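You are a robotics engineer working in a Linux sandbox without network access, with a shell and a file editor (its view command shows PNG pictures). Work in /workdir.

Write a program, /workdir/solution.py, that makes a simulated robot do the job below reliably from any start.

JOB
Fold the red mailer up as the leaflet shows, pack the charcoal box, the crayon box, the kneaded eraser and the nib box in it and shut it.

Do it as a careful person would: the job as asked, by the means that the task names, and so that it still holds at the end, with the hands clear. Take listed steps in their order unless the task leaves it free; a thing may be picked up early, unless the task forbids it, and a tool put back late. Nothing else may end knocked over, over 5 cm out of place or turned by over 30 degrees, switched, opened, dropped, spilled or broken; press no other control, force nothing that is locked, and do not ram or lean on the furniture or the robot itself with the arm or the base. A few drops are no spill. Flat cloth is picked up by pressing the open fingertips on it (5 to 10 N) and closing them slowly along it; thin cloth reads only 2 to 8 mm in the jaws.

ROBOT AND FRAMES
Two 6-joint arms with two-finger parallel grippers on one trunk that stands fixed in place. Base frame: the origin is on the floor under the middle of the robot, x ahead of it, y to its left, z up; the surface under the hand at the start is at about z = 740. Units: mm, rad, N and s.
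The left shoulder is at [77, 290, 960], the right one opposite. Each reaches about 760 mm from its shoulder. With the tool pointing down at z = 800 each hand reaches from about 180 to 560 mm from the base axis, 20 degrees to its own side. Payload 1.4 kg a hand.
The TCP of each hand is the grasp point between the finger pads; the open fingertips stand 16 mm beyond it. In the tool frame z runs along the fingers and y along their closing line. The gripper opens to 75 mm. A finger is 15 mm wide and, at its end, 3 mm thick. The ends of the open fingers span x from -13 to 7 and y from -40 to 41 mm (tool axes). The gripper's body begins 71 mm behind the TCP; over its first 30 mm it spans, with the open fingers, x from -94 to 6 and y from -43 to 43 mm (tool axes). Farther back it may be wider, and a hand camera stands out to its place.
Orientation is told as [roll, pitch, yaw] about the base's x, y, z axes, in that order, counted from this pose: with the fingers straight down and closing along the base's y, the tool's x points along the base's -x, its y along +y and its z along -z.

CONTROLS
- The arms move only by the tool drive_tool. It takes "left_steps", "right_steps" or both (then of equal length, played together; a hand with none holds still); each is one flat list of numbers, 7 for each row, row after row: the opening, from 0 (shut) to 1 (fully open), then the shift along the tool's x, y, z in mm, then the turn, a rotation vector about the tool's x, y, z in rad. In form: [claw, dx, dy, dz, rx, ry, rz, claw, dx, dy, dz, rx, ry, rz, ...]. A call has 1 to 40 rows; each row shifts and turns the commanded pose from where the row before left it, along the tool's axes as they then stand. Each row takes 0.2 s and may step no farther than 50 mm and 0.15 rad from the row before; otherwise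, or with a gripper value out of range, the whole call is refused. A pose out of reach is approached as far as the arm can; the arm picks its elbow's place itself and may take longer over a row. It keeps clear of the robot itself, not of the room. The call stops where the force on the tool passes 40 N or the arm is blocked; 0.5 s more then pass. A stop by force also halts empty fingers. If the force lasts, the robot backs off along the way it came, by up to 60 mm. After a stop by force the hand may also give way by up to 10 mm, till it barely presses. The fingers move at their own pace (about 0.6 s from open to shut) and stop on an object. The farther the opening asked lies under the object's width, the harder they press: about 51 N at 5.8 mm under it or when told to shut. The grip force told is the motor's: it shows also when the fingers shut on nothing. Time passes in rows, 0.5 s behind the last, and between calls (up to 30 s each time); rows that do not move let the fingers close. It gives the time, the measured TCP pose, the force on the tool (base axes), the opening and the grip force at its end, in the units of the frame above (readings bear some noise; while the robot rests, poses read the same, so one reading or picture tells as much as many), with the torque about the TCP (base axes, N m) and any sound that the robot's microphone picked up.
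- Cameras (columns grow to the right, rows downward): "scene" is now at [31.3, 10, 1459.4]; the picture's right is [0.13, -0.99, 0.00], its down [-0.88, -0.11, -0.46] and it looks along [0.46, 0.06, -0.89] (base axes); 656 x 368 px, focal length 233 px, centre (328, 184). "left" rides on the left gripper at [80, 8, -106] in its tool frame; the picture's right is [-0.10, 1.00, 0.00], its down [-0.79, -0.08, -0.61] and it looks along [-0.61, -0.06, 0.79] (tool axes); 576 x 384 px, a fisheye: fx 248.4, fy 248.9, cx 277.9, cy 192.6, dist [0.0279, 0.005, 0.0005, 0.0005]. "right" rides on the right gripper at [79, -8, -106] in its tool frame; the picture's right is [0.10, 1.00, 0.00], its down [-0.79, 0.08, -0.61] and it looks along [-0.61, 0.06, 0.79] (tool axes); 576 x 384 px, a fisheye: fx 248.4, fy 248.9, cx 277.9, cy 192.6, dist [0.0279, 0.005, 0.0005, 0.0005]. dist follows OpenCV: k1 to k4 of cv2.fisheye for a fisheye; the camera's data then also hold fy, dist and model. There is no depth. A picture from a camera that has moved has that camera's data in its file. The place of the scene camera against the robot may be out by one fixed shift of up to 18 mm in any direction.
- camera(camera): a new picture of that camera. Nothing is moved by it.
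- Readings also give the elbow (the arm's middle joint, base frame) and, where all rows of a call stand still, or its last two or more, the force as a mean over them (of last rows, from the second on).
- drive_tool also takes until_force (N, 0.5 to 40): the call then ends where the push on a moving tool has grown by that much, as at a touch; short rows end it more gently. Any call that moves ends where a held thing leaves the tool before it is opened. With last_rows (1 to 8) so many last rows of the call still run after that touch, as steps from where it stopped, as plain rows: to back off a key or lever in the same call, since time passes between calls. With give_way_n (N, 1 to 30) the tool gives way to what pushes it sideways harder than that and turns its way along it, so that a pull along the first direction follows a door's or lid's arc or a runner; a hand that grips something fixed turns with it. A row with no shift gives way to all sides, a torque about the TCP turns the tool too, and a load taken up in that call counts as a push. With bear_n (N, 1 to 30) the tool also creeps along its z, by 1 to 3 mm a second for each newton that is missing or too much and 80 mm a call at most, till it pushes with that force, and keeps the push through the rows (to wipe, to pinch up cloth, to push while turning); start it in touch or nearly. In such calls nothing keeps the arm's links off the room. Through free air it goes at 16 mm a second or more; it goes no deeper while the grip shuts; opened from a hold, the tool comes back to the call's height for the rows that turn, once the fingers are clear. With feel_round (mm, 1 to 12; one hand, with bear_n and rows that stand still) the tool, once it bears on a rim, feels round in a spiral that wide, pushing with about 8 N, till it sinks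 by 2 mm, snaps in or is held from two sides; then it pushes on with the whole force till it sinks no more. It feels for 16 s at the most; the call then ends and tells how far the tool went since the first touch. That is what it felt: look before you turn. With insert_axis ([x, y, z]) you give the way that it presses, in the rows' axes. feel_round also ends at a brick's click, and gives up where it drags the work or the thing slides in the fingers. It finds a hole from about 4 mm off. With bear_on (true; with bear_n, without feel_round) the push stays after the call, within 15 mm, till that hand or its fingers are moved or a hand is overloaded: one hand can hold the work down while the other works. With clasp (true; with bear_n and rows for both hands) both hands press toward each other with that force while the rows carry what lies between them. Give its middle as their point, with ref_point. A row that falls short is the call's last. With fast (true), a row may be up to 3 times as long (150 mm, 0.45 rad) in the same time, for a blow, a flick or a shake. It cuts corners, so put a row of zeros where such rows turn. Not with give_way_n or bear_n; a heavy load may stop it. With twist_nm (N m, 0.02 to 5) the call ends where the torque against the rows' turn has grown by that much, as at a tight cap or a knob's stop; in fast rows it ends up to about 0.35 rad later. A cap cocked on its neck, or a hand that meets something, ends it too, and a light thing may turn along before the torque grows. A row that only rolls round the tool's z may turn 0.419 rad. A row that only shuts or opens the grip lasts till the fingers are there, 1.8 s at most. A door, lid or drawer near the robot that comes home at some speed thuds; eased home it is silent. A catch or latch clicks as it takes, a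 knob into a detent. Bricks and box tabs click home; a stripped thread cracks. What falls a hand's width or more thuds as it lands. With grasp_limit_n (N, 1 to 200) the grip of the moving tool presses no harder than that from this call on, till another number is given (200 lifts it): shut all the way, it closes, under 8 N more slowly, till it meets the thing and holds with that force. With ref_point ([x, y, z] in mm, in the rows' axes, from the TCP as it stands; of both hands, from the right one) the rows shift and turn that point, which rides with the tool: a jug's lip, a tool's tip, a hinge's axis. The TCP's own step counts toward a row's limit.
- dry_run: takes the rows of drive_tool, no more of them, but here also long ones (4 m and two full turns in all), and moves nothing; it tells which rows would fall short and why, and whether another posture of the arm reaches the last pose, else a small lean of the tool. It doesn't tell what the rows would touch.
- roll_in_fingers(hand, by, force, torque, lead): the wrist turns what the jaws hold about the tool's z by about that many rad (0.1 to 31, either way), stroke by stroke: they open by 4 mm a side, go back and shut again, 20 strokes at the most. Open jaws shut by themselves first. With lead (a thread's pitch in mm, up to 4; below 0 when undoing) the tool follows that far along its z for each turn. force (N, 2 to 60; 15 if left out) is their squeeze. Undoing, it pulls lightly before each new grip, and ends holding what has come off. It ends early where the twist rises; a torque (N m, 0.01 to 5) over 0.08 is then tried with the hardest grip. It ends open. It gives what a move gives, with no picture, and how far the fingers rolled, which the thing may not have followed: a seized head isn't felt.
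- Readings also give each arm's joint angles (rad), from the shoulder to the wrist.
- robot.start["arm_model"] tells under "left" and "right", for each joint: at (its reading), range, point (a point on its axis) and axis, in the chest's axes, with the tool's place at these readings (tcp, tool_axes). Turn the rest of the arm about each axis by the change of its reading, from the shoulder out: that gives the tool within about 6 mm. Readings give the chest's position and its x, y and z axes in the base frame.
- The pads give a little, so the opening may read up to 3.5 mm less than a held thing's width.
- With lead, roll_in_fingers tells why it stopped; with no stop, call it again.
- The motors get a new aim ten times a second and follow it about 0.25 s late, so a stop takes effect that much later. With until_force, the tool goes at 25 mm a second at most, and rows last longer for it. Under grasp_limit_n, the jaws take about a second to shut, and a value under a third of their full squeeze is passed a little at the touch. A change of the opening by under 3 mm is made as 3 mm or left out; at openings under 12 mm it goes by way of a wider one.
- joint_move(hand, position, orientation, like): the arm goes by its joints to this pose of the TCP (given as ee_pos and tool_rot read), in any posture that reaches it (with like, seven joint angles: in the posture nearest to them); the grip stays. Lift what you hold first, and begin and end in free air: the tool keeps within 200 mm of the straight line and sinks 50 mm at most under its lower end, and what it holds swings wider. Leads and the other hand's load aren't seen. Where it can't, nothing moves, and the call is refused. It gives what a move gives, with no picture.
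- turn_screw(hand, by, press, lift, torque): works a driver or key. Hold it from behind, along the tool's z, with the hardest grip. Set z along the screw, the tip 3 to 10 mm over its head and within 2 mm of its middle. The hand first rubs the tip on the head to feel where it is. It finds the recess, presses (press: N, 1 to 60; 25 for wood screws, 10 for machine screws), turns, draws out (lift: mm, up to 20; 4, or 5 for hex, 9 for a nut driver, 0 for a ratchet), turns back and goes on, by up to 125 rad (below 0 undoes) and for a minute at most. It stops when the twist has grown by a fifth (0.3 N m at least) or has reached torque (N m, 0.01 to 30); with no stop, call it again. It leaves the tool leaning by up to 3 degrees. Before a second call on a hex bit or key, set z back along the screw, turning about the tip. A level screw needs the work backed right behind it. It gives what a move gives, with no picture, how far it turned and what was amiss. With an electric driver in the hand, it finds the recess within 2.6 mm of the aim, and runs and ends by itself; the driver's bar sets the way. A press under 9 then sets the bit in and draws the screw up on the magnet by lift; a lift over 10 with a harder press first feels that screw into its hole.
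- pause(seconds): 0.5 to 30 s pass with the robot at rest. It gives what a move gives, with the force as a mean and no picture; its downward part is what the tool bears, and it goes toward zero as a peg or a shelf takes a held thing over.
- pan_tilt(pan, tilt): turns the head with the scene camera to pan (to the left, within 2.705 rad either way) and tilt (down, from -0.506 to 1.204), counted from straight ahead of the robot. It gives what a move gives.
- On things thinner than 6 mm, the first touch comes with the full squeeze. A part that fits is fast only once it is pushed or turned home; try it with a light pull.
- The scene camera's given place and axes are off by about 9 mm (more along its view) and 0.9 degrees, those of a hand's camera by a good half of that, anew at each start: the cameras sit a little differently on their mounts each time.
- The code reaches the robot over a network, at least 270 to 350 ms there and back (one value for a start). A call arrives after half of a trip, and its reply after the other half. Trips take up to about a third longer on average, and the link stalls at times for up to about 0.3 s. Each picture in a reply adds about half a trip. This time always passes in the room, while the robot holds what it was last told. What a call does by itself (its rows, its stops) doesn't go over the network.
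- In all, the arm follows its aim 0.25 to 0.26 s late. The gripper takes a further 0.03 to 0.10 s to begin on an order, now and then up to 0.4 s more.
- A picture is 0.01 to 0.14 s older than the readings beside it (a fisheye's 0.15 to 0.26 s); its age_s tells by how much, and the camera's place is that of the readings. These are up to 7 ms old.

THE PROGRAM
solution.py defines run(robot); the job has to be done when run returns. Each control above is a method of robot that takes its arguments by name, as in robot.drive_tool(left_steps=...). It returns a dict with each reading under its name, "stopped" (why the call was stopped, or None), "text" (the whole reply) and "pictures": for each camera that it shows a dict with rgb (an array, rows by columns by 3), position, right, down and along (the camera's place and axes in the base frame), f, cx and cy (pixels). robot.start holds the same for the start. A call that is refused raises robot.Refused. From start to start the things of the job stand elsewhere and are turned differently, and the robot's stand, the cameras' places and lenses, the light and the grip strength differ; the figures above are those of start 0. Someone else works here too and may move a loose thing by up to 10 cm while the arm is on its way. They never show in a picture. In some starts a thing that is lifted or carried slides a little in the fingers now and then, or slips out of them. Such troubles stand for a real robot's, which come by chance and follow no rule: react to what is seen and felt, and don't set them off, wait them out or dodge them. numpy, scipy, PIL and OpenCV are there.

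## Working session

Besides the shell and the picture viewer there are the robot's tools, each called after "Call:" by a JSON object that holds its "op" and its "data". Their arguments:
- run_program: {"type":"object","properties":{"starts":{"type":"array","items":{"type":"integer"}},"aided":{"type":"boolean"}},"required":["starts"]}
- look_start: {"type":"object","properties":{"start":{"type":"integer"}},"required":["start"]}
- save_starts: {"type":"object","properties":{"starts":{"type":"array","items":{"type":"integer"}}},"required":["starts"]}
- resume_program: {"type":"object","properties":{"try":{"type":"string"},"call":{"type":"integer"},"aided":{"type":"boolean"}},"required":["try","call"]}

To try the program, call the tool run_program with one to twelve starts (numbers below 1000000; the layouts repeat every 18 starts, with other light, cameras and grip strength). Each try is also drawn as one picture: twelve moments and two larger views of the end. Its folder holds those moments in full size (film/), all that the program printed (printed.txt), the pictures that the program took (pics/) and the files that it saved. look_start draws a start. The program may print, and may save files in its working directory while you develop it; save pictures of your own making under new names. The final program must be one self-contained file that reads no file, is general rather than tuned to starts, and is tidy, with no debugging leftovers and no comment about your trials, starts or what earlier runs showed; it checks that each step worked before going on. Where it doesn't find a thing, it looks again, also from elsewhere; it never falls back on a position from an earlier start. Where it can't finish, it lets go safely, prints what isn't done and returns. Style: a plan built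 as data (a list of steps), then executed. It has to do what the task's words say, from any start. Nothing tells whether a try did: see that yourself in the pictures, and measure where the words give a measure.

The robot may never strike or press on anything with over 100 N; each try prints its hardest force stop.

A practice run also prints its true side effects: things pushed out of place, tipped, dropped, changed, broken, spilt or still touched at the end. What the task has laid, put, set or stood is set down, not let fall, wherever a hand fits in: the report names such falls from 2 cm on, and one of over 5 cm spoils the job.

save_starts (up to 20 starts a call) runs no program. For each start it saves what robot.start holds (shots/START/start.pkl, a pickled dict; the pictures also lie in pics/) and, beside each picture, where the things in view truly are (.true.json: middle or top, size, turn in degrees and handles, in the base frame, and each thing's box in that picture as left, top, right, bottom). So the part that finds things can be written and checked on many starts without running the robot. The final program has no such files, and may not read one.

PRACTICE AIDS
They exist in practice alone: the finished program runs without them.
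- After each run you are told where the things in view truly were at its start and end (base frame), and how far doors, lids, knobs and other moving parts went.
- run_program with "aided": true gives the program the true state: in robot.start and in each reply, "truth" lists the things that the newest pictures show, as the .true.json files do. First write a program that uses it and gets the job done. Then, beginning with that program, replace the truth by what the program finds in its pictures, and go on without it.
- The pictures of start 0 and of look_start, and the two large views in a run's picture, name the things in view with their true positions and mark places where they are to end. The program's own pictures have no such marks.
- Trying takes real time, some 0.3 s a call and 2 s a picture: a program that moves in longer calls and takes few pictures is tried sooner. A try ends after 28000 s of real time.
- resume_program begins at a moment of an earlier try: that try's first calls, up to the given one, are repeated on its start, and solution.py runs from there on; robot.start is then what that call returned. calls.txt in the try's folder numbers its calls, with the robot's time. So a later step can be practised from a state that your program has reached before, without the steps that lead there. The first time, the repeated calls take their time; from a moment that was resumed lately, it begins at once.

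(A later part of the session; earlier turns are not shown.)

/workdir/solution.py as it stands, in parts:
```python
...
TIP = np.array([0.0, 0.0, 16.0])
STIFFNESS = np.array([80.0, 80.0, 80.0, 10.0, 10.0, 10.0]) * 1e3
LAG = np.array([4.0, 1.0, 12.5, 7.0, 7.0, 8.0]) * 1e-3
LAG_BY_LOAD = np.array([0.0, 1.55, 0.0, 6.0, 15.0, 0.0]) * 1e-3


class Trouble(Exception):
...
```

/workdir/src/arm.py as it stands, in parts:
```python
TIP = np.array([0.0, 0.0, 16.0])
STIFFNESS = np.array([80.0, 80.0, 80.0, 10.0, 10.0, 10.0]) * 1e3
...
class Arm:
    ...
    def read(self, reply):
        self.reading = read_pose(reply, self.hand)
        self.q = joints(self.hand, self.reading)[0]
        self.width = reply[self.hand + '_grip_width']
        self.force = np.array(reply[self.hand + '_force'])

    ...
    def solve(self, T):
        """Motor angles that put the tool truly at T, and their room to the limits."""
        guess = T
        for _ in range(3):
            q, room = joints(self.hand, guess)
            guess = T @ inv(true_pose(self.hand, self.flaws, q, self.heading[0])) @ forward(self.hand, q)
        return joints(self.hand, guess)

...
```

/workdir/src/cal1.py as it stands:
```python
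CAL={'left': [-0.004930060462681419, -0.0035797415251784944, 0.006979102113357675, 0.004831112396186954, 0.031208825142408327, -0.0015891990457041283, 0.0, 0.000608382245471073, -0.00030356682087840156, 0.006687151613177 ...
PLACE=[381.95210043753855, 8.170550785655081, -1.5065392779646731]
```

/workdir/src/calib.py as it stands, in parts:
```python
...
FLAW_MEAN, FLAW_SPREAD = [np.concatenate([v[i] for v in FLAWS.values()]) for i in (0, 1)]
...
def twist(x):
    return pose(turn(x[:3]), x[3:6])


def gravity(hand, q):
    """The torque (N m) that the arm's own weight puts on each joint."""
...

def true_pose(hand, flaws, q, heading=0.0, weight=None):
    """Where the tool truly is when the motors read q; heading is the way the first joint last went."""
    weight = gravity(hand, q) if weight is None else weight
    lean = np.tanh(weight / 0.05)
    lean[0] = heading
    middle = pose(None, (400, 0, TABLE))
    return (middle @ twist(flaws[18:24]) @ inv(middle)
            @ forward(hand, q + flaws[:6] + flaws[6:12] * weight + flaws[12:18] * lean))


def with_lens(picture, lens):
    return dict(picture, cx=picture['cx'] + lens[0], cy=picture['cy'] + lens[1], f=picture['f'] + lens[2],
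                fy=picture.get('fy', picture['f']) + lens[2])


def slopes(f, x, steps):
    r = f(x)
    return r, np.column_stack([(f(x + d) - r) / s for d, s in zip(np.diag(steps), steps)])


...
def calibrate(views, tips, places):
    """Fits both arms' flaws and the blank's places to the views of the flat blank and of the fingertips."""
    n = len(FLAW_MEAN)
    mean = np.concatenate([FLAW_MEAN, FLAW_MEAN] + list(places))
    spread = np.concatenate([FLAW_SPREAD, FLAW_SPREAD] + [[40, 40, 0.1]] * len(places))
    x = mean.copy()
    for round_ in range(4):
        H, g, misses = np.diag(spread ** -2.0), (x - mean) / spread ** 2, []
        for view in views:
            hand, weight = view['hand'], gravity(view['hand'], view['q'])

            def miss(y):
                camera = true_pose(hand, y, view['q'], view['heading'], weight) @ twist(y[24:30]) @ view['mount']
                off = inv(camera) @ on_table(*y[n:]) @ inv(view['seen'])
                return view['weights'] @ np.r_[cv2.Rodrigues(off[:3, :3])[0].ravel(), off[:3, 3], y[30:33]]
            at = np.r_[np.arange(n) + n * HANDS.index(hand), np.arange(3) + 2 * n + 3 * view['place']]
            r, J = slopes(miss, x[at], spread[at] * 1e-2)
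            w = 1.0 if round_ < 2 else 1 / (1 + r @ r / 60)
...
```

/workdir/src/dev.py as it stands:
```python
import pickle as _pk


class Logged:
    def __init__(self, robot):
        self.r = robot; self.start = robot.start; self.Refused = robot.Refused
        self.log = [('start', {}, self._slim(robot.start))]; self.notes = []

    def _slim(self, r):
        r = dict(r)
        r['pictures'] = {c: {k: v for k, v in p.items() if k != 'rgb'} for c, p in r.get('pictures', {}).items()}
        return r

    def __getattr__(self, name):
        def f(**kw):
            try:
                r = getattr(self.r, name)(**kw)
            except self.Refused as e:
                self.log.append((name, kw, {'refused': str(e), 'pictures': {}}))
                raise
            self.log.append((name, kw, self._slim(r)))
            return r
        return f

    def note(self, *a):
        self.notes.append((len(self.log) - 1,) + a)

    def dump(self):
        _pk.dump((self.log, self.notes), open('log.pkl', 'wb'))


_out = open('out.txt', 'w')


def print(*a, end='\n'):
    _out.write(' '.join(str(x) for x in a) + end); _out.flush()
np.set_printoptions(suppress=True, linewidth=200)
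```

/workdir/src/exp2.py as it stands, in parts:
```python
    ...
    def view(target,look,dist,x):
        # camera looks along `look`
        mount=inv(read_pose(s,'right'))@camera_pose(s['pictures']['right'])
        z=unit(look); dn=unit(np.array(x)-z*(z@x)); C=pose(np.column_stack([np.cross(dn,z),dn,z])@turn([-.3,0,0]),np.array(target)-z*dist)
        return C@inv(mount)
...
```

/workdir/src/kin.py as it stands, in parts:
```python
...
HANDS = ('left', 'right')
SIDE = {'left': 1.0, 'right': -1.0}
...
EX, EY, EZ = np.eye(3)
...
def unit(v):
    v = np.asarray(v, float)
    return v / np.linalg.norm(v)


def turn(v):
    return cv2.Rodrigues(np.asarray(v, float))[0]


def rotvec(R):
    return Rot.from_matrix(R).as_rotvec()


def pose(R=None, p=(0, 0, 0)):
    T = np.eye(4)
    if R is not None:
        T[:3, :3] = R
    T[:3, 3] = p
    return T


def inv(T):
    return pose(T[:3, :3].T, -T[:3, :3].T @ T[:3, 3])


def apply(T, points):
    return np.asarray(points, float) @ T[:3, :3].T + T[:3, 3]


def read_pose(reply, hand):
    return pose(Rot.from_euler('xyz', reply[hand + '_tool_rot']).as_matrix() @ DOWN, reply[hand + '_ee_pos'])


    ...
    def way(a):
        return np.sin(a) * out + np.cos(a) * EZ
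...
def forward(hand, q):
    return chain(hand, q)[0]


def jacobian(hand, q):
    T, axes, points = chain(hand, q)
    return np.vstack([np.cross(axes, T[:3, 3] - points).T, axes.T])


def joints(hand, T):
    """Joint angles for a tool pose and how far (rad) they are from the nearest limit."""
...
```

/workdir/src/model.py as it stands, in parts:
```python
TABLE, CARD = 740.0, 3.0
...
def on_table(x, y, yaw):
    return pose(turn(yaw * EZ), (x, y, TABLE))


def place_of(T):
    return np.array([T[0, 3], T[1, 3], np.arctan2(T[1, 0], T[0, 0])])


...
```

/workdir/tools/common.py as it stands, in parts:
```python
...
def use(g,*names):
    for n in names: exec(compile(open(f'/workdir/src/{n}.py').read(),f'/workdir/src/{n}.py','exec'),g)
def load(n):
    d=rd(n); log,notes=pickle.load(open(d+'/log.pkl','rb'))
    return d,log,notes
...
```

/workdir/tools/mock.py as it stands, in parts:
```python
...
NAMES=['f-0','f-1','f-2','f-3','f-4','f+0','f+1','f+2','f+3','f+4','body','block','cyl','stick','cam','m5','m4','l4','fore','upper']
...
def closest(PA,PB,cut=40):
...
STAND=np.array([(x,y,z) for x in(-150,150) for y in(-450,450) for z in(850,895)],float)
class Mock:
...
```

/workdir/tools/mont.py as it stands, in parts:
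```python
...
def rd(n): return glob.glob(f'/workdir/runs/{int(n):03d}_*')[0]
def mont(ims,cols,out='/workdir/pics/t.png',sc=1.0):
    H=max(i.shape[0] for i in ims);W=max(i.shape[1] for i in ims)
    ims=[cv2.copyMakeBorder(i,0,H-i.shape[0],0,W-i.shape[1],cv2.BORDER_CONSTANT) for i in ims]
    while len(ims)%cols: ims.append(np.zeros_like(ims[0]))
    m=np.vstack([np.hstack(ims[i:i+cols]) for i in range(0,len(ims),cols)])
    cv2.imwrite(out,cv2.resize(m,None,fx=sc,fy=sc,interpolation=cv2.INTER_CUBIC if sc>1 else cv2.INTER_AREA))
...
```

```bash
cd /workdir; ls runs | tail -3; cat > /tmp/fr.py <<'EOF'
import sys;sys.path.insert(0,'/workdir/tools')
from common import *
use(globals(),'kin','cam','model','calib','arm')
for n in (16,17,18):
    d,log,notes=load(n)
    for h in HANDS:
        D=np.array([k[2][h] for k in notes]);sp=np.array([k[1] for k in notes]);G=np.array([gravity(h,q) for q in D[:,0]])
        e=np.array([apply(forward(h,q),TIP)-apply(forward(h,a),TIP) for a,_,q,_ in D])
        print(n,h,'tip err mean',e.mean(0),'sd',e.std(0))
        for j in range(6):
            ok=np.abs(D[:,3,j])>.99;ok[1:]&=np.abs(np.diff(D[:,0,j]))>.01
            y=(D[ok,1,j]-D[ok,2,j])*1e3;s=D[ok,3,j];g=G[ok,j]
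            A=np.column_stack([s,s*np.abs(g),g,np.ones_like(g)]);c=np.linalg.solve(A.T@A+np.diag([1e-6,.05,.05,5]),A.T@y)
            print('   j',j,'n',ok.sum(),'g %.1f..%.1f'%(g.min(),g.max()),'c',c,'res %.1f'%(y-A@c).std(),'cur err %.1f'%(1e3*(D[ok,2,j]-D[ok,0,j])).std(),'by speed',np.array([((y-A@c)*s)[sp[ok]==v].mean() for v in (2,4,8,20)]))
EOF
python /tmp/fr.py
```

```text
016_start1
016_start2
016_start9
16 left tip err mean [-1.56  0.96 -1.31] sd [1.42 0.82 1.33]
   j 0 n 41 g -0.0..-0.0 c [5.43 0.   0.   1.01] res 1.8 cur err 2.3 by speed [-0.06  0.16 -0.23  0.09]
   j 1 n 52 g 5.4..9.3 c [7.81 0.67 0.09 0.  ] res 3.1 cur err 3.3 by speed [-0.64  0.29 -0.08  0.01]
   j 2 n 50 g 3.8..5.0 c [20.71 -2.71 -1.14  0.1 ] res 3.4 cur err 5.1 by speed [-0.39 -0.97 -0.23  2.29]
   j 3 n 55 g -0.2..0.9 c [ 5.89  2.95 -2.06  1.25] res 4.3 cur err 5.1 by speed [-0.98 -0.68  1.18  1.16]
   j 4 n 22 g -0.1..0.3 c [ 7.47  7.97 -1.31  0.84] res 2.4 cur err 2.4 by speed [ 0.25  1.13 -1.49 -0.02]
   j 5 n 38 g -0.0..0.0 c [5.79 2.88 0.65 1.95] res 2.0 cur err 3.0 by speed [-0.26  0.41 -0.6   0.25]
16 right tip err mean [-0.85 -0.36 -0.46] sd [1.37 0.77 1.27]
   j 0 n 43 g 0.0..0.0 c [ 4.71  0.    0.   -0.27] res 2.4 cur err 2.5 by speed [-1.39  1.29  0.5  -0.37]
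   j 1 n 56 g 4.8..8.7 c [ 3.95  1.13 -0.09  1.44] res 3.2 cur err 3.2 by speed [ 0.39  0.37 -1.49  0.33]
   j 2 n 56 g 3.7..5.1 c [ 9.07  0.06 -0.26  0.48] res 4.0 cur err 5.1 by speed [-1.4   0.08  0.36  0.85]
   j 3 n 54 g 0.2..0.9 c [ 6.48  5.02 -3.08  0.07] res 4.7 cur err 4.8 by speed [-1.85  0.89  2.27 -1.53]
   j 4 n 29 g 0.0..0.3 c [ 7.3   9.01 -2.1  -0.78] res 3.3 cur err 3.4 by speed [-1.83  0.17  0.49  0.57]
   j 5 n 42 g -0.0..0.0 c [ 6.1  -5.29 -3.62  0.53] res 3.6 cur err 4.1 by speed [-1.51  1.13  1.05 -0.55]Traceback (most recent call last):
  File "/tmp/fr.py", line 5, in <module>
    d,log,notes=load(n)
                ~~~~^^^
  File "/workdir/tools/common.py", line 9, in load
    d=rd(n); log,notes=pickle.load(open(d+'/log.pkl','rb'))
  File "/workdir/tools/mont.py", line 3, in rd
    def rd(n): return glob.glob(f'/workdir/runs/{int(n):03d}_*')[0]
                      ~~~~~~~~~~~~~~~~~~~~~~~~~~~~~~~~~~~~~~~~~~^^^
IndexError: list index out of range
```

```bash
cd /workdir && python - <<'EOF'
s=open('tools/mont.py').read()
s=s.replace("def rd(n): return glob.glob(f'/workdir/runs/{int(n):03d}_*')[0]","""def rd(n):
    a=str(n).split('/')
    if a[0]=='last': a[0]=sorted(os.listdir('/workdir/runs'))[-1][:3]
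    return sorted(glob.glob(f'/workdir/runs/{int(a[0]):03d}_'+('start'+a[1] if len(a)>1 else '*')))[0]""")
open('tools/mont.py','w').write(s)
EOF
cat > /tmp/fr.py <<'EOF'
import sys;sys.path.insert(0,'/workdir/tools')
from common import *
use(globals(),'kin','cam','model','calib','arm')
for n in ('16/1','16/2','16/9'):
    d,log,notes=load(n)
    for h in HANDS:
        D=np.array([k[2][h] for k in notes]);sp=np.array([k[1] for k in notes]);G=np.array([gravity(h,q) for q in D[:,0]])
        e=np.array([apply(forward(h,q),TIP)-apply(forward(h,a),TIP) for a,_,q,_ in D])
        print(n,h,'tip err mean',e.mean(0),'sd',e.std(0),log[0][2][h+'_tool_rot'])
        T0=read_pose(log[0][2],h);A=[];Y=[];I=[]
        for i in range(1,len(D)):
            C=forward(h,D[i,1]);_,J=slopes(lambda x:joints(h,T0@twist(x)@inv(T0)@C)[0],np.zeros(6),[1e-4]*6);J=J*[1,1,1,1e3,1e3,1e3]
            for j in range(6):
                if abs(D[i,3,j])>.99 and abs(D[i,0,j]-D[i-1,0,j])>.015:
                    a=np.zeros(24);a[:6]=-J[j];s=D[i,3,j];a[6+j]=s;a[12+j]=s*abs(G[i,j]);a[18+j]=G[i,j];A.append(a);Y.append((D[i,1,j]-D[i,2,j])*1e3);I.append((i,j))
        A=np.array(A);Y=np.array(Y);I=np.array(I);c=np.linalg.solve(A.T@A+np.diag([.1]*3+[1]*3+[1e-3]*6+[.1]*6+[1]*6),A.T@Y);r=Y-A@c
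        print(c.reshape(4,6),'res',np.array([r[I[:,1]==j].std() for j in range(6)]))
    if n=='16/1':
        for i in range(1,26): print(i,sp[i],((D[i,1]-D[i,2])*1e3).round(0),((D[i,0]-D[i-1,0])*1e3).round(0))
EOF
python /tmp/fr.py
```

```text
16/1 left tip err mean [-0.9   0.82 -0.7 ] sd [1.36 0.79 1.13] [0.007, -0.005, -0.003]
[[ 0.84 -4.71  0.21 -0.43  0.38 -0.96]
 [ 4.58  6.95 12.15  6.96  7.13  6.67]
 [ 0.    0.74 -0.59  1.78  8.28  0.16]
 [ 0.   -0.3  -0.9  -2.37  0.25  0.45]] res [1.87 2.22 2.9  4.35 2.79 3.61]
16/1 right tip err mean [-1.15 -0.33 -0.53] sd [1.11 0.75 1.09] [0.002, 0.011, 0.004]
[[ 2.68  0.31 -0.95  0.46  0.26 -0.55]
 [ 5.32  5.17 -5.25  7.05  7.81  6.9 ]
 [ 0.    0.94  3.43  3.12  3.24 -3.06]
 [ 0.   -0.11 -0.59  5.22 -4.27  0.61]] res [1.83 2.28 3.71 3.92 3.29 3.07]
1 2 [-1. 11.  5. -3. -9. -2.] [  2.  12.  22. -35.   0.   1.]
2 4 [ -3. -15.  11. -13.  -9.  -3.] [-23. -26.  69. -25.  -8. -26.]
3 8 [  5.  14. -12.  -9.   8.   6.] [ 31.  13. -10. -23.  10.  33.]
4 4 [  2.  13.  10. -16.   4.   5.] [ -0.  32.  14. -46.   0.   0.]
5 20 [ -8.  10.  -7. -13. -13.   7.] [-13.  24. -56. -47. -24.  55.]
6 2 [ 1. -8.  3. -4.  4.  3.] [ 39. -23.  16. -19.  16.  40.]
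7 4 [ -5. -11.   7.   5.  -2.  -4.] [ -5. -54.  28.  29.  -1.  -3.]
8 8 [  6. -15.  14.  -4.  10.   9.] [ 30. -41.  25.  -3.  13.  31.]
9 4 [ 3. 15.  1. -6.  5.  2.] [ -0.  31.  17. -48.   0.   0.]
10 20 [  4.  12. -11.  -6.   8.   4.] [ 44. 105. -95. -72. 130.  36.]
11 2 [  4. -11.   7. -11.   7.   9.] [ 26. -72.  83. -24.  14.  26.]
12 4 [ -6. -10.   9. -14. -10.  -4.] [-15. -20.  49. -24.  -6. -10.]
13 8 [ -5.  14. -14.   8. -12.  -2.] [-24.  42. -87.  57. -13. -23.]
14 4 [ -3.  15.   4.  -9. -12.  -2.] [  0.  32.  13. -45.   0.   0.]
15 20 [ -4.  16. -10.   2. -17.  -8.] [-134.   67. -212.  511. -177. -304.]
16 2 [ -6.  13.  -9.   6. -17.  -9.] [-24.  52. -66.  35.  -4. -32.]
17 4 [  6. -10.   8. -10.   9.   8.] [ 60. -11.  12. -50.  11.  73.]
18 8 [ -8.  14.  10. -16. -16.  -4.] [-44.  29.  35. -30.  -8. -52.]
19 4 [ -6.  15.  11. -15. -16.  -2.] [  0.  29.  10. -39.   0.   0.]
20 20 [ 1. -5.  4. -6.  4.  2.] [  54. -534.  609. -550.  169.  314.]
21 2 [ -5.  12.   8. -12. -10.  -7.] [-23.  43.  10. -45. -11. -17.]
22 4 [  2.  16. -12. -15.   2.  10.] [ 58.  37. -24. -41.  34.  50.]
23 8 [ -8.  14. -10.  -3. -16.  -6.] [-62.  61. -36.   3. -36. -53.]
24 4 [ -3.  14.   8. -18.  -7.  -2.] [  0.  45.  13. -59.   0.   0.]
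25 20 [  4.  17. -17.  14.   3.   9.] [ 253.  115. -356.  277.  302.   66.]
16/2 left tip err mean [-1.56  0.96 -1.31] sd [1.42 0.82 1.33] [0.004, -0.004, -0.009]
[[-1.39  5.06  1.46  1.1   0.84  1.53]
 [ 5.76  8.82 20.62  6.38  7.84  6.1 ]
 [ 0.    0.56 -2.72  2.26  3.22  1.54]
 [ 0.    0.25  0.44 -2.15 -0.11  0.33]] res [1.82 3.08 3.15 3.98 1.88 2.25]
16/2 right tip err mean [-0.85 -0.36 -0.46] sd [1.37 0.77 1.27] [-0.004, -0.005, 0.002]
[[ 0.01 -4.97 -1.36  0.73 -0.22 -0.73]
 [ 4.76  4.21  8.33  6.67  9.26  5.79]
 [ 0.    1.13  0.3   5.28  1.46 -3.85]
 [ 0.   -0.68  0.21 -2.97 -2.8   0.05]] res [2.4  2.9  4.02 4.43 3.3  3.44]
16/9 left tip err mean [-1.33  1.17 -0.95] sd [1.61 0.91 1.27] [-0.012, -0.004, -0.003]
[[-2.55  4.43 -0.04  0.06  0.6   0.98]
 [ 4.33 11.03 -2.31  8.97  6.42  6.67]
 [ 0.    0.11  2.53 -0.09  5.31 -2.43]
 [ 0.    0.58 -0.59 -0.3  -0.66  0.4 ]] res [2.91 4.   4.64 4.61 3.22 3.72]
16/9 right tip err mean [-1.14 -0.52 -0.52] sd [1.7  1.19 1.49] [0.0, -0.01, 0.002]
[[ 1.97 -0.55  0.22  2.09 -0.31  0.08]
 [ 6.08  0.87  9.98  6.78  5.77  6.48]
 [ 0.    1.74 -0.11  0.65  7.26 -3.54]
 [ 0.   -0.63  1.1  -2.13  2.02  0.18]] res [2.92 3.26 3.83 4.77 3.16 3.61]
```

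```bash
cd /workdir; ls -lt /tmp/*.py /tmp/*.pkl | head -20; cat /tmp/e.py; cat src/exp2.py | head -50; python - <<'EOF'
import pickle
f,p,v=pickle.load(open('/tmp/cal1.pkl','rb'));print(len(v),v[0].keys())
EOF
```

```text
-rw-r--r-- 1 agent agent     1317 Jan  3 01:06 /tmp/fr.py
-rw-r--r-- 1 agent agent      689 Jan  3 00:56 /tmp/top.py
-rw-r--r-- 1 agent agent      405 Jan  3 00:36 /tmp/d.py
-rw-r--r-- 1 agent agent    50455 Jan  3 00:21 /tmp/cal1.pkl
-rw-r--r-- 1 agent agent     2360 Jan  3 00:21 /tmp/e.py
-rw-r--r-- 1 agent agent     1754 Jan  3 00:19 /tmp/c.py
-rw-r--r-- 1 agent agent 15413494 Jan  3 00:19 /tmp/fit_right.pkl
-rw-r--r-- 1 agent agent 15381941 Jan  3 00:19 /tmp/fit_left.pkl
-rw-r--r-- 1 agent agent     1826 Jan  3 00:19 /tmp/b.py
-rw-r--r-- 1 agent agent 30795420 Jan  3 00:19 /tmp/fit.pkl
-rw-r--r-- 1 agent agent      582 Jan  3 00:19 /tmp/half.pkl
-rw-r--r-- 1 agent agent     4372 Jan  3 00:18 /tmp/a.py
import sys;sys.path.insert(0,'/workdir/tools')
from common import *
import time
use(globals(),'kin','cam','model','calib')
d,log,notes=load(3)
S=[s for s in shots(3) if s[1]!='scene' and s[0]>0]
hand={}
for c in HANDS:
  for o in (0,1):
    m=np.zeros((384,576),np.uint8)
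    if c=='left': poly=[(215,0),(130,108),(236,232),(250,110),(345,95),(355,220),(450,105),(370,0)] if o else [(215,0),(170,60),(170,95),(225,110),(298,226),(365,125),(400,100),(400,50),(360,0)]
    else: poly=[(180,0),(125,100),(226,222),(242,100),(355,100),(355,230),(470,95),(400,0)] if o else [(180,0),(175,95),(235,110),(292,226),(362,125),(425,70),(420,0)]
    cv2.fillPoly(m,[np.array(poly)],1); m=1-cv2.dilate(m[::-1,::-1].copy(),np.ones((11,11))); Y,X=np.mgrid[:384,:576]; hand[c,o]=(m*(np.hypot(X-278,Y-192)<280)*(X>4)*(Y>4)*(Y<379)).astype(np.float32)
B=on_table(377,3,np.radians(-87));V=[];ims=[]
for i,c,p,last,r in S:
    T=read_pose(last,c);q=joints(c,T)[0];cm=[n[3] for n in notes if n[0]<i and n[2]==c][-1]
    f=fit_flat(p,hand[c,last[c+'_grip_width']>30],inv(camera_pose(p))@B,(30,20,12,6,3,3))
    V.append(dict(hand=c,q=q,heading=np.sign(joints(c,cm)[0][0]-q[0]),mount=inv(T)@camera_pose(p),seen=f[0],weights=f[1],place=0))
t=time.time()
fl,pl,ms=calibrate(V,{},[place_of(B)]);print(time.time()-t,pl,np.array(ms))
for h in HANDS: print((fl[h]-FLAW_MEAN)/FLAW_SPREAD); print(np.array([np.r_[v['mount'][:3,3],rotvec(v['mount'][:3,:3])*100] for v in V if v['hand']==h]).std(0))
pickle.dump((fl,pl,V),open('/tmp/cal1.pkl','wb'))
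ims=[]
for i,c,p,last,r in shots(4):
    if p['file'][:3] in('005','008','019','022') :
        T=read_pose(last,c);C=true_pose(c,fl[c],joints(c,T)[0])@twist(fl[c][24:30])@inv(T)@camera_pose(p)
        L=true_pose('left',fl['left'],joints('left',read_pose(last,'left'))[0])
        sc=4
        A,Z=np.meshgrid(np.arange(-120,110,1/sc),np.arange(-140,30,1/sc))
        P={'005':(A,0*A-5,Z),'008':(A,0*A-42,Z),'019':(0*A+5,A,Z),'022':(0*A+5,A,Z)}[p['file'][:3]]
        im=sample(p['rgb'][:,:,::-1].copy(),project(with_lens(p,fl[c][30:]),apply(inv(C)@L,np.stack(P,-1))))
        im=np.clip(im*2.2-60,0,255).astype(np.uint8)
        for x in range(-120,110,10):
          for y in range(-140,30,10): cv2.circle(im,((x+120)*4,(y+140)*4),3 if x%50==0 and y%50==0 else 1,(0,255,255) if x or y else (255,0,0),-1)
        ims.append(im)
mont(ims,2)
def aim(z,x):
    z=unit(z); y=unit(np.cross(z,x)); return np.column_stack([np.cross(y,z),y,z])
def run(robot):
    robot=Logged(robot)
    try: main(robot)
    finally: robot.dump()
def main(robot):
    s=robot.start
    cur={h:read_pose(s,h) for h in HANDS}
    def go(h,T,g=1,**kw):
        A=cur[h]; rv=rotvec(A[:3,:3].T@T[:3,:3]); d=T[:3,3]-A[:3,3]
        n=int(max(np.linalg.norm(d)/30,np.linalg.norm(rv)/0.12))+1
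        rows=[];Rc=A[:3,:3]
        for i in range(n):
            rows+= [g,*(Rc.T@d/n),*(rv/n)]
            Rc=Rc@turn(rv/n)
        r=robot.drive_tool(**{h+'_steps':[float(x) for x in rows]},**kw)
        cur[h]=T; M=read_pose(r,h); robot.note('cmd',h,T)
        if r['stopped']: print('go',h,T[:3,3].round(),(M[:3,3]-T[:3,3]).round(1),(joints(h,M)[0]-joints(h,T)[0]).round(3),r[h+'_force'],r['stopped'],r['time_s'])
        return r

    def show(L,g,views):
        go('left',L,g=g)
        for V in views:
            print(joints('right',V)[1],joints('left',L)[1])
            go('right',V,g=1); robot.camera(camera='right')
    def view(target,look,dist,x):
        # camera looks along `look`
        mount=inv(read_pose(s,'right'))@camera_pose(s['pictures']['right'])
        z=unit(look); dn=unit(np.array(x)-z*(z@x)); C=pose(np.column_stack([np.cross(dn,z),dn,z])@turn([-.3,0,0]),np.array(target)-z*dist)
        return C@inv(mount)
    V=view([380,100,860],[0.0,1,-0.25],260,[0,0,1])
    go('right',pose(DOWN,[330,-250,950]))
    show(pose(DOWN,[350,100,790]),0,[V])
    show(pose(DOWN,[350,100,790]),1,[V])
    show(pose(turn(-1.57*EZ)@DOWN,[380,140,790]),1,[V])
    show(pose(turn(-1.57*EZ)@DOWN,[380,140,790]),0,[V])
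    show(pose(turn(1.4*EZ)@DOWN,[370,70,790]),0,[V])
    show(pose(turn(1.4*EZ)@DOWN,[370,70,790]),1,[V])
    show(pose(turn(.7*EZ)@DOWN,[360,70,790]),1,[V])
    show(pose(turn(-.7*EZ)@DOWN,[360,110,790]),1,[V])
    robot.camera(camera='scene')
44 dict_keys(['hand', 'q', 'heading', 'mount', 'seen', 'weights', 'place'])
```

```bash
cd /workdir && cat > /tmp/f.py <<'EOF'
import sys;sys.path.insert(0,'/workdir/tools')
from common import *
use(globals(),'kin','cam','model','calib','arm')
from scipy.optimize import least_squares
d,log,notes=load(3)
fl,pl,V=pickle.load(open('/tmp/cal1.pkl','rb'))
idx=[(i,c) for i,(n,kw,r) in enumerate(log) if i>0 for c in r['pictures'] if c!='scene']
for (i,c),v in zip(idx,V):
    cm=[n[3] for n in notes if n[0]<i and n[2]==c][-1];v['trail']=joints(c,cm)[0]-v['q'];v['g']=gravity(c,v['q'])
mid=pose(None,(400,0,TABLE))
for name,fn in dict(old=lambda v:(v['g'],np.r_[-np.sign(v['trail'][0]),np.tanh(v['g'][1:]/.05)]),
    motor=lambda v:(lambda w:(w,np.tanh(w/.05)))(v['g']-STIFFNESS*1e-3*v['trail']),
    motor2=lambda v:(lambda w:(w,np.tanh(w/.3)))(v['g']-STIFFNESS*1e-3*v['trail']),
    head=lambda v:(v['g'],-np.sign(v['trail'])),
    head2=lambda v:(v['g']-STIFFNESS*1e-3*v['trail'],-np.tanh(v['trail']/.003)),
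    none=lambda v:(v['g']-STIFFNESS*1e-3*v['trail'],0*v['g'])).items():
  for h in HANDS:
    mean=FLAW_MEAN.copy();sp=FLAW_SPREAD.copy();mean[6:18]=0;sp[6:12]=5e-3;sp[12:18]=3e-3
    W=[(v,fn(v)) for v in V if v['hand']==h]
    def res(z):
        y=mean+sp*z;out=[z]
        for v,(w,l) in W:
            C=mid@twist(y[18:24])@inv(mid)@forward(h,v['q']+y[:6]+y[6:12]*w+y[12:18]*l)@twist(y[24:30])@v['mount']
            off=inv(C)@on_table(*pl[0])@inv(v['seen']);out.append(v['weights']@np.r_[rotvec(off[:3,:3]),off[:3,3],y[30:]])
        return np.concatenate(out)
    s=least_squares(res,np.zeros(33),max_nfev=6);y=mean+sp*s.x
    print(name,h,'cost %.1f'%(2*s.cost),'sag',y[6:12]*1e3,'play',y[12:18]*1e3)
EOF
python /tmp/f.py
```

```text
old left cost 224.7 sag [-0.    0.59 -0.8   6.74  6.88  0.55] play [ 2.22 -0.21  0.54  1.57  0.73  3.98]
old right cost 151.1 sag [-0.    0.36  1.04  3.16  5.24  0.44] play [ 2.62 -0.22 -0.09  1.    1.9   2.79]
motor left cost 135.8 sag [6.63 0.77 0.62 7.13 5.39 0.85] play [ 0.7  -0.16  0.2   1.42  1.04  1.6 ]
motor right cost 119.4 sag [ 1.83  0.59  0.57  4.61  4.91 -1.03] play [ 2.4  -0.32  0.04  0.36  1.82  1.12]
motor2 left cost 135.5 sag [4.75 0.76 0.59 2.02 2.34 2.74] play [ 1.92 -0.15  0.19  4.47  2.91  3.37]
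motor2 right cost 128.4 sag [-5.43  0.61  0.64  2.62  2.43  1.73] play [ 6.19 -0.35  0.03  1.72  4.06  2.23]
head left cost 227.5 sag [ 0.    0.73  0.18 10.69 11.79  3.77] play [ 2.26  1.03  0.58  0.43 -0.16  0.81]
head right cost 131.5 sag [-0.    0.49  1.78  5.    7.53  1.53] play [2.95 0.44 0.11 0.54 1.57 0.93]
head2 left cost 153.6 sag [ 4.78  0.74  0.36 10.43  9.    5.43] play [ 1.74  0.2   0.39 -0.2  -0.17  0.73]
head2 right cost 125.9 sag [-4.69  0.52  0.82  5.    6.62 -0.81] play [ 5.55  0.11 -0.2   0.14  1.19  1.05]
none left cost 164.3 sag [ 8.63  0.77  0.64 10.16  8.81 12.12] play [ 0.  0.  0.  0.  0. -0.]
none right cost 168.8 sag [ 8.    0.59  0.6   5.25 11.47  7.38] play [ 0.  0.  0. -0. -0. -0.]
```

```bash
cd /workdir && python - <<'EOF'
s=open('src/calib.py').read()
i=s.index("SAG = ");j=s.index("         'stand'")
s=s[:i]+"""STIFFNESS = np.array([80.0, 80.0, 80.0, 10.0, 10.0, 10.0])
FLAWS = {'zero': (np.zeros(6), [0.015, 0.012, 0.012, 0.04, 0.04, 0.02]),
         'sag': (0.053 / STIFFNESS, 0.012 / STIFFNESS),
         'play': (np.array([2.2, 2.2, 2.2, 1.3, 1.3, 1.3]) * 1e-3, [6e-4] * 6),
"""+s[j:]
i=s.index("def true_pose");j=s.index("def with_lens")
s=s[:i]+'''def true_pose(hand, flaws, q, load):
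    """Where the tool truly is when the motors read q and the joints bear this load."""
    middle = pose(None, (400, 0, TABLE))
    return (middle @ twist(flaws[18:24]) @ inv(middle)
            @ forward(hand, q + flaws[:6] + flaws[6:12] * load + flaws[12:18] * np.tanh(load / 0.05)))


'''+s[j:]
s=s.replace("hand, weight = view['hand'], gravity(view['hand'], view['q'])","hand = view['hand']").replace("view['q'], view['heading'], weight)","view['q'], view['load'])")
open('src/calib.py','w').write(s)
EOF
cat > src/arm.py <<'EOF'
TIP = np.array([0.0, 0.0, 16.0])
LAG = np.array([4.8, 6.0, 9.0, 6.8, 7.3, 6.2]) * 1e-3
LAG_BY_LOAD = np.array([0.0, 0.85, 0.0, 2.0, 4.0, 0.0]) * 1e-3


class Trouble(Exception):
    """A step could not be done."""


class Way:
    """A waypoint: the tool's turn, where a point of it is, the jaws' opening and the force put on things there."""

    def __init__(self, R, at, opening, force=(0, 0, 0), point=TIP, torque=(0, 0, 0)):
        self.R, self.opening = R, float(opening)
        self.at, self.force, self.point, self.torque = [np.array(v, float) for v in (at, force, point, torque)]
        self.pose = pose(R, self.at - R @ self.point)

    def but(self, shift=0.0, **changes):
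        kept = dict(R=self.R, at=self.at + shift, opening=self.opening, force=self.force, point=self.point,
                    torque=self.torque)
        return Way(**{**kept, **changes})

    def free(self, shift=0.0, **changes):
        return self.but(shift, **{'force': (0, 0, 0), 'torque': (0, 0, 0), **changes})

    def carried(self, T):
        R = T[:3, :3]
        return Way(R @ self.R, apply(T, self.at), self.opening, R @ self.force, self.point, R @ self.torque)

    def about(self, point):
        lever = self.R @ (self.point - point)
        return self.but(-lever, point=point, torque=self.torque + np.cross(lever, self.force))

    def toward(self, other, t):
        start = self.about(other.point)
        at, force, torque = [(1 - t) * getattr(start, k) + t * getattr(other, k) for k in ('at', 'force', 'torque')]
        return Way(self.R @ turn(t * rotvec(self.R.T @ other.R)), at, other.opening, force, other.point, torque)

    def rows_to(self, other, speed):
        start = self.about(other.point)
        return 1 + int(max(np.linalg.norm(other.at - start.at) / speed,
                           np.linalg.norm(rotvec(self.R.T @ other.R)) / min(0.11, 0.04 + speed / 200),
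                           np.linalg.norm((other.force - self.force) * [1, 1, 0.4]) / 1.3,
                           abs(other.opening - self.opening) / 20))


class Arm:
    """Turns true tool poses into rows for the motors, allowing for the arm's flaws and its joints' friction."""

    def __init__(self, hand, reply):
        self.hand = hand
        self.flaws = FLAW_MEAN.copy()
        self.heading = np.zeros(6)
        self.read(reply)
        self.rest(75.0)

    def read(self, reply):
        self.reading = read_pose(reply, self.hand)
        self.q = joints(self.hand, self.reading)[0]
        self.width = reply[self.hand + '_grip_width']

    def rest(self, opening):
        """Takes the place that was read as the one commanded."""
        self.command, self.aim = self.reading, self.q
        self.goal = self.here(opening)

    def trail(self):
        return joints(self.hand, self.command)[0] - self.q

    def load(self):
        return gravity(self.hand, self.q) - STIFFNESS * self.trail()

    def now(self):
        return true_pose(self.hand, self.flaws, self.q, self.load())

    def here(self, opening, point=TIP):
        T = self.now()
        return Way(T[:3, :3], apply(T, point), opening, point=point)

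    def felt(self, point=TIP):
        """The force that a point of the tool puts on what it touches, from how far the joints trail."""
        J = jacobian(self.hand, self.q)
        J = (J[:3] + np.cross(J[3:].T, self.reading[:3, :3] @ point).T) / 1e3
        friction = LAG + LAG_BY_LOAD * np.abs(self.load())
        return np.linalg.lstsq((J / (STIFFNESS * friction)).T, self.trail() / friction - 0.8 * self.heading,
                               rcond=None)[0]

    def solve(self, way):
        """Motor angles that truly give this waypoint, their room to the limits, and the lead the command needs."""
        wrench = np.r_[way.force, way.about(np.zeros(3)).torque] / 1e3
        q, room = joints(self.hand, way.pose)
        for _ in range(3):
            push, weight = jacobian(self.hand, q).T @ wrench, gravity(self.hand, q)
            lead = push / STIFFNESS + self.heading * (LAG + LAG_BY_LOAD * np.abs(weight - push))
            truly = true_pose(self.hand, self.flaws, q, weight - STIFFNESS * lead)
            q, room = joints(self.hand, way.pose @ inv(truly) @ forward(self.hand, q))
        return q, room, lead

    def row(self, way):
        q, room, _ = self.solve(way)
        if room < -0.01:
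            raise Trouble('the %s hand cannot reach %s' % (self.hand, way.at.round()))
        self.heading = np.clip(self.heading + (q - self.aim) / 0.003, -1, 1)
        self.aim, _, lead = self.solve(way)
        command = forward(self.hand, self.aim + lead)
        step = inv(self.command) @ command
        shift, spin = step[:3, 3], rotvec(step[:3, :3])
        share = 1 / max(1.0, np.linalg.norm(shift) / 49.0, np.linalg.norm(spin) / 0.148)
        self.command, self.goal = self.command @ pose(turn(share * spin), share * shift), way
        return [way.opening / 75.0, *(share * shift), *(share * spin)]


class Rig:
    """Both arms, driven together along waypoints."""

    def __init__(self, robot):
        self.robot = robot
        self.arms = {hand: Arm(hand, robot.start) for hand in HANDS}
        self.heard = ''

    def move(self, paths, speed=25.0, frame=np.eye(4), **options):
        """Takes each hand through its waypoints, the n-th ones together; speed is in mm a row."""
        last, rows = {hand: self.arms[hand].goal for hand in paths}, []
        for k in range(max(map(len, paths.values()))):
            ahead = {hand: path[min(k, len(path) - 1)].carried(frame) for hand, path in paths.items()}
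            n = max(last[hand].rows_to(ahead[hand], speed) for hand in paths)
            rows += [{hand: last[hand].toward(ahead[hand], (i + 1) / n) for hand in paths} for i in range(n)]
            last = ahead
        for i in range(0, len(rows), 40):
            steps = {hand + '_steps': [float(x) for row in rows[i:i + 40] for x in self.arms[hand].row(row[hand])]
                     for hand in paths}
            reply = self.robot.drive_tool(**steps, **options)
            self.heard += reply['text']
            for arm in self.arms.values():
                arm.read(reply)
            if reply['stopped'] or 'out of reach' in reply['text']:
                for hand in paths:
                    self.arms[hand].rest(self.arms[hand].goal.opening)
                raise Trouble('a move was cut short: %s' % (reply['stopped'] or 'out of reach'))
EOF
cat > /tmp/g.py <<'EOF'
import sys;sys.path.insert(0,'/workdir/tools')
from common import *
use(globals(),'kin','cam','model','calib','arm')
d,log,notes=load(3)
fl,pl,V=pickle.load(open('/tmp/cal1.pkl','rb'))
idx=[(i,c) for i,(n,kw,r) in enumerate(log) if i>0 for c in r['pictures'] if c!='scene']
for (i,c),v in zip(idx,V):
    cm=[n[3] for n in notes if n[0]<i and n[2]==c][-1];v['load']=gravity(c,v['q'])-STIFFNESS*(joints(c,cm)[0]-v['q'])
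fl,pl,ms=calibrate(V,{},[np.array([377,3,np.radians(-87)])]);print(pl,np.array(ms))
open('/workdir/src/cal1.py','w').write('CAL=%r\nPLACE=%r\n'%({h:fl[h].tolist() for h in HANDS},pl[0].tolist()))
EOF
python /tmp/g.py
cat > src/exp3.py <<'EOF'
def aim(z,x):
    z=unit(z); y=unit(np.cross(z,x)); return np.column_stack([np.cross(y,z),y,z])
def ori(s,a,b): return turn(np.radians(b)*EX)@turn(s*np.radians(a)*EY)@aim(-EZ,s*EX)
def ori2(s,a,b): return turn(s*np.radians(a)*EY)@turn(np.radians(b)*EX)@aim(-EZ,-EY)
SHORT={'front wall':'front','back wall':'back','lid':'lid','lid tuck flap':'tuck','tuck flap':'tuck'}
for _t,_n in (('L','left'),('R','right')):
    SHORT.update({_n+' '+k:v+' '+_t for k,v in {'front ear':'front ear','back ear':'back ear','outer wall':'outer','wall top':'top','inner wall':'inner','lid wing':'wing'}.items()})
class X(Rig):
    def __init__(s,robot):
        Rig.__init__(s,robot); s.r=robot
        for h in HANDS: s.arms[h].flaws=np.array(CAL[h]); s.arms[h].rest(s.arms[h].width if s.arms[h].width>15 else 0)
        s.off=on_table(*PLACE)@inv(on_table(377,3,np.radians(-87))); s.true=s.box=on_table(*PLACE); s.ang={}
    def go(s,speed=25,opt={},**paths):
        s.heard=''
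        try: s.move(paths,speed,s.box,**opt)
        finally:
            ex=[l for l in s.heard.split('\n') if l and not l.startswith(('left_','right_','left joints','right joints','chest','head','time'))]
            if ex: print('TEXT',ex)
    def goal(s,h): return s.arms[h].goal.carried(inv(s.box))
    def rep(s,h,tag='',*cams):
        a=s.arms[h];B=inv(s.box);g=s.goal(h)
        print('%3d'%(len(s.r.log)-1),tag,h[0],apply(B@a.now(),g.point).round(1),'goal',g.at.round(1),'F',(B[:3,:3]@a.felt(g.point)).round(1),'w',a.width,end='' if cams else '\n')
        if cams: s.look(*cams)
    def look(s,*cams):
        old=dict(s.ang)
        for c in cams:
            r=s.r.camera(camera=c)
            for t in r['truth']:
                if t['name']=='red mailer':
                    s.true=s.off@on_table(*t['centre'][:2],np.radians(t['yaw'])); s.m=t
                elif 'now' in t: s.ang[SHORT.get(t['name'][11:],t['name'][11:])]=t['now']
        print('  | box',(place_of(inv(s.box)@s.true)*[1,1,57.3]).round(0),s.m['tilt'],{k:v for k,v in s.ang.items() if abs(v-old.get(k,0))>1.6})
def hold(x,p,f=15,R=None,w=75,h='left'):
    H=Way(ori(-SIDE[h],35,0) if R is None else R,[*p,2],w,(0,0,-f));U=x.goal(h);U=U.free(max(0,90-U.at[2])*EZ)
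    x.go(**{h:[U,H.free(80*EZ),H.free(10*EZ)]})
    x.go(4,**{h:[H.but(force=(0,0,-3)),H]}); x.rep(h,'hold'); return H
def run(robot):
    robot=Logged(robot)
    try: main(X(robot))
    finally: robot.dump()
EOF
cat > tools/check.py <<'EOF'
import sys;sys.path.insert(0,'/workdir/tools')
from view import *
os.chdir('/tmp');g={};exec(compile(open('/workdir/solution.py').read(),'/workdir/solution.py','exec'),g);g['print']=lambda *a,**k:None
m=Mock(g,1);x=g['X'](m);rows={h:[] for h in x.arms}
orig=g['Arm'].row
def row(a,w):
    rows[a.hand].append((w.pose,w.opening,a.solve(w)[1]));return orig(a,w)
g['Arm'].row=row
def drive(**kw):
    n=max(map(len,rows.values()));best=(99,-1,-1);st=(99,-1,-1);low=(999,-1);room=9
    for k in list(range(0,n,3))+[n-1]:
        P={}
        for h,a in x.arms.items():
            T,o,r=rows[h][k] if rows[h] else (a.goal.pose,a.goal.opening,9);P[h]=g['arm_parts'](h,T,o);room=min(room,r)
            if rows[h]:
                st=min(st,closest(P[h][:-1],[STAND],99));low=min([low]+[(p[:,2].min()-740,i) for i,p in enumerate(P[h]) if i not in(0,5,1,6)])
        best=min(best,closest(P['left'],P['right'],99))
    m.n+=1
    if best[0]<20 or st[0]<20 or low[0]<8 or room<.05: print(m.n,[h for h in rows if rows[h]],'arms %.0f %s %s'%(best[0],NAMES[best[1]],NAMES[best[2]]),'stand %.0f %s'%(st[0],NAMES[st[1]]),'low %.0f %s'%(low[0],NAMES[low[1]]),'room %.2f'%room)
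    r={'text':'left_','stopped':None}
    for h,a in x.arms.items():
        T=g['forward'](h,a.aim);rows[h].clear()
        r.update({h+'_ee_pos':T[:3,3],h+'_tool_rot':g['Rot'].from_matrix(T[:3,:3]@g['DOWN']).as_euler('xyz'),h+'_grip_width':a.goal.opening,h+'_force':[0,0,0],h+'_grasp_force':0})
    return r
m.drive_tool=drive;m.pause=lambda **k:None;m.note=lambda *a:None
class D(dict):
    def get(s,k,d=0): return 60
    def __missing__(s,k): return 60
x.ang=D();x.look=lambda *a:None
g['main'](x);print('ok',m.n)
EOF
cat > src/m3.py <<'EOF'
def main(x):
    x.go(right=[Way(ori2(1,0,0),[220,0,120],0)])
    H=hold(x,(-60,0),24)
    for name,p,R in (('card',[110,0,2.5],ori2(1,0,-10)),('card tilt',[110,0,2.5],ori2(1,30,0)),('table',[190,90,0],ori2(1,0,0))):
        W=Way(R,p,0,(0,0,-6))
        x.go(right=[W.free(60*EZ),W.free(8*EZ)]);x.go(3,right=[W]);x.rep('right',name)
        for k in (1,2,3): x.go(3,right=[W.but(k*22*EX)]);x.rep('right',k)
        x.go(right=[x.arms['right'].here(0).carried(inv(x.box)),W.free(40*EX+60*EZ)])
    x.go(right=[Way(ori2(1,0,0),[220,0,120],0)])
    H=H.but(force=(0,0,-10));x.go(3,left=[H]);x.rep('left','drag','left')
    for k in (1,2,3): x.go(3,left=[H.but(k*20*EY)]);x.rep('left',k,'left')
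    for k in (1,-1,-2): x.go(3,left=[H.but(k*20*EY)]);x.rep('left',k,'left')
    for k in (1,2): x.go(3,left=[H.but(R=turn(k*.15*EZ)@H.R)]);x.rep('left',k,'left')
EOF
cat > go.sh <<'EOF'
#!/bin/bash
cd /workdir; ./build.sh kin.py cam.py model.py calib.py shape.py arm.py dev.py cal1.py exp3.py "$@" && python tools/check.py
EOF
cat > out.sh <<'EOF'
#!/bin/bash
cd /workdir; n=$(ls runs | tail -1 | cut -c1-3); for d in runs/${n}_*; do echo "== $d"; cat $d/out.txt; done
EOF
chmod +x go.sh out.sh; ./go.sh m3.py
```

```text
[array([381.62,   8.3 ,  -1.51])] [2.37 1.93 3.06 3.84 1.58 2.6  1.52 1.61 2.57 2.35 2.45 1.36 2.6  1.28 1.73 2.38 2.84 2.18 1.22 2.94 3.99 5.27 1.12 1.29 1.84 3.62 1.87 0.94 2.22 2.94 1.33 1.73 1.71 1.86 1.45 2.28 2.26 1.5  2.69
 1.21 2.52 2.68 2.47 3.98]
ok 31
```

Call:
{"op": "run_program", "data": {"starts": [1], "aided": true}}

```text
start 1: the program crashed; ended at 3 s after 2 calls; force stops 0; side effects: none; picture: runs/017_start1/film.png
truly, at the start (base frame, mm): red mailer middle [377.0, 3.0, 741.0], turned -87.0 degrees; charcoal box middle [542.0, 316.0, 748.0], turned -117.0 degrees; red mailer inside top [381.0, 3.0, 743.0], turned -87.0 degrees; crayon box middle [357.0, -305.0, 748.0], turned -44.0 degrees; kneaded eraser middle [378.0, 283.0, 748.0], turned 107.0 degrees; nib box middle [585.0, -254.0, 748.0], turned 97.0 degrees; red mailer right front ear middle [306.0, -118.0, 741.0], turned to -0.0 degrees (shut 90.0, open 0.0); red mailer left front ear middle [295.0, 117.0, 741.0], turned to -0.0 degrees (shut 90.0, open 0.0); red mailer left wall top middle [370.0, 158.0, 741.0], turned to -0.0 degrees (shut 90.0, open 0.0); red mailer left inner wall middle [368.0, 187.0, 741.0], turned to 0.0 degrees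 (shut 90.0, open 0.0); red mailer left outer wall middle [371.0, 128.0, 741.0], turned to -0.0 degrees (shut 90.0, open 0.0); red mailer right outer wall middle [383.0, -122.0, 741.0], turned to -0.0 degrees (shut 90.0, open 0.0); red mailer right wall top middle [384.0, -152.0, 741.0], turned to -0.0 degrees (shut 90.0, open 0.0); red mailer right inner wall middle [386.0, -180.0, 741.0], turned to 0.0 degrees (shut 90.0, open 0.0); red mailer front wall middle [299.0, -1.0, 741.0], turned to 0.0 degrees (shut 90.0, open 0.0); red mailer left back ear middle [448.0, 124.0, 741.0], turned to 0.0 degrees (shut 90.0, open 0.0)
truly, at the end (base frame, mm): red mailer middle [377.0, 3.0, 741.0], turned -87.0 degrees; charcoal box middle [542.0, 316.0, 748.0], turned -117.0 degrees; red mailer inside top [381.0, 3.0, 743.0], turned -87.0 degrees; crayon box middle [357.0, -305.0, 748.0], turned -44.0 degrees; kneaded eraser middle [378.0, 283.0, 748.0], turned 107.0 degrees; nib box middle [585.0, -254.0, 748.0], turned 97.0 degrees; red mailer right inner wall middle [386.0, -180.0, 741.0], turned to 0.0 degrees (shut 90.0, open 0.0); red mailer right wall top middle [384.0, -152.0, 741.0], turned to -0.0 degrees (shut 90.0, open 0.0); red mailer right outer wall middle [383.0, -122.0, 741.0], turned to -0.0 degrees (shut 90.0, open 0.0); red mailer right front ear middle [306.0, -118.0, 741.0], turned to -0.0 degrees (shut 90.0, open 0.0); red mailer right back ear middle [459.0, -110.0, 741.0], turned to 0.0 degrees (shut 90.0, open 0.0); red mailer right lid wing middle [537.0, -95.0, 741.0], turned to 0.0 degrees (shut 90.0, open 0.0); red mailer left front ear middle [295.0, 117.0, 741.0], turned to -0.0 degrees (shut 90.0, open 0.0); red mailer left wall top middle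 [370.0, 158.0, 741.0], turned to -0.0 degrees (shut 90.0, open 0.0); red mailer left inner wall middle [368.0, 187.0, 741.0], turned to 0.0 degrees (shut 90.0, open 0.0); red mailer left outer wall middle [371.0, 128.0, 741.0], turned to -0.0 degrees (shut 90.0, open 0.0)
truly, parts that move: red mailer right front ear turns from 90 (shut) to 0 (open) degrees: -0 at the start, -0 to -0 on the way, -0 at the end; red mailer left front ear turns from 90 (shut) to 0 (open) degrees: -0 at the start, -0 to -0 on the way, -0 at the end; red mailer left wall top turns from 90 (shut) to 0 (open) degrees: -0 at the start, -0 to -0 on the way, -0 at the end; red mailer left inner wall turns from 90 (shut) to 0 (open) degrees: 0 at the start, 0 to 0 on the way, 0 at the end; red mailer left outer wall turns from 90 (shut) to 0 (open) degrees: -0 at the start, -0 to -0 on the way, -0 at the end; red mailer right outer wall turns from 90 (shut) to 0 (open) degrees: -0 at the start, -0 to -0 on the way, -0 at the end; red mailer right wall top turns from 90 (shut) to 0 (open) degrees: -0 at the start, -0 to -0 on the way, -0 at the end; red mailer right inner wall turns from 90 (shut) to 0 (open) degrees: 0 at the start, 0 to 0 on the way, 0 at the end
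Traceback (most recent call last):
  File "solution.py", line 586, in run
    try: main(X(robot))
         ~~~~^^^^^^^^^^
  File "solution.py", line 590, in main
    H=hold(x,(-60,0),24)
  File "solution.py", line 582, in hold
    x.go(**{h:[U,H.free(80*EZ),H.free(10*EZ)]})
    ~~~~^^^^^^^^^^^^^^^^^^^^^^^^^^^^^^^^^^^^^^^
  File "solution.py", line 562, in go
    try: s.move(paths,speed,s.box,**opt)
         ~~~~~~^^^^^^^^^^^^^^^^^^^^^^^^^
  File "solution.py", line 501, in move
    reply = self.robot.drive_tool(**steps, **options)
  File "solution.py", line 525, in f
    r = getattr(self.r, name)(**kw)
Refused: 1.0013333333333332 is not a number from 0 to 1
```

```bash
/workdir/out.sh
```

```text
== runs/017_start1
```

```bash
cd /workdir && sed -i 's|return \[way.opening / 75.0,|return [min(1.0, max(0.0, way.opening / 75.0)),|' src/arm.py && ./go.sh m3.py
```

```text
ok 31
```

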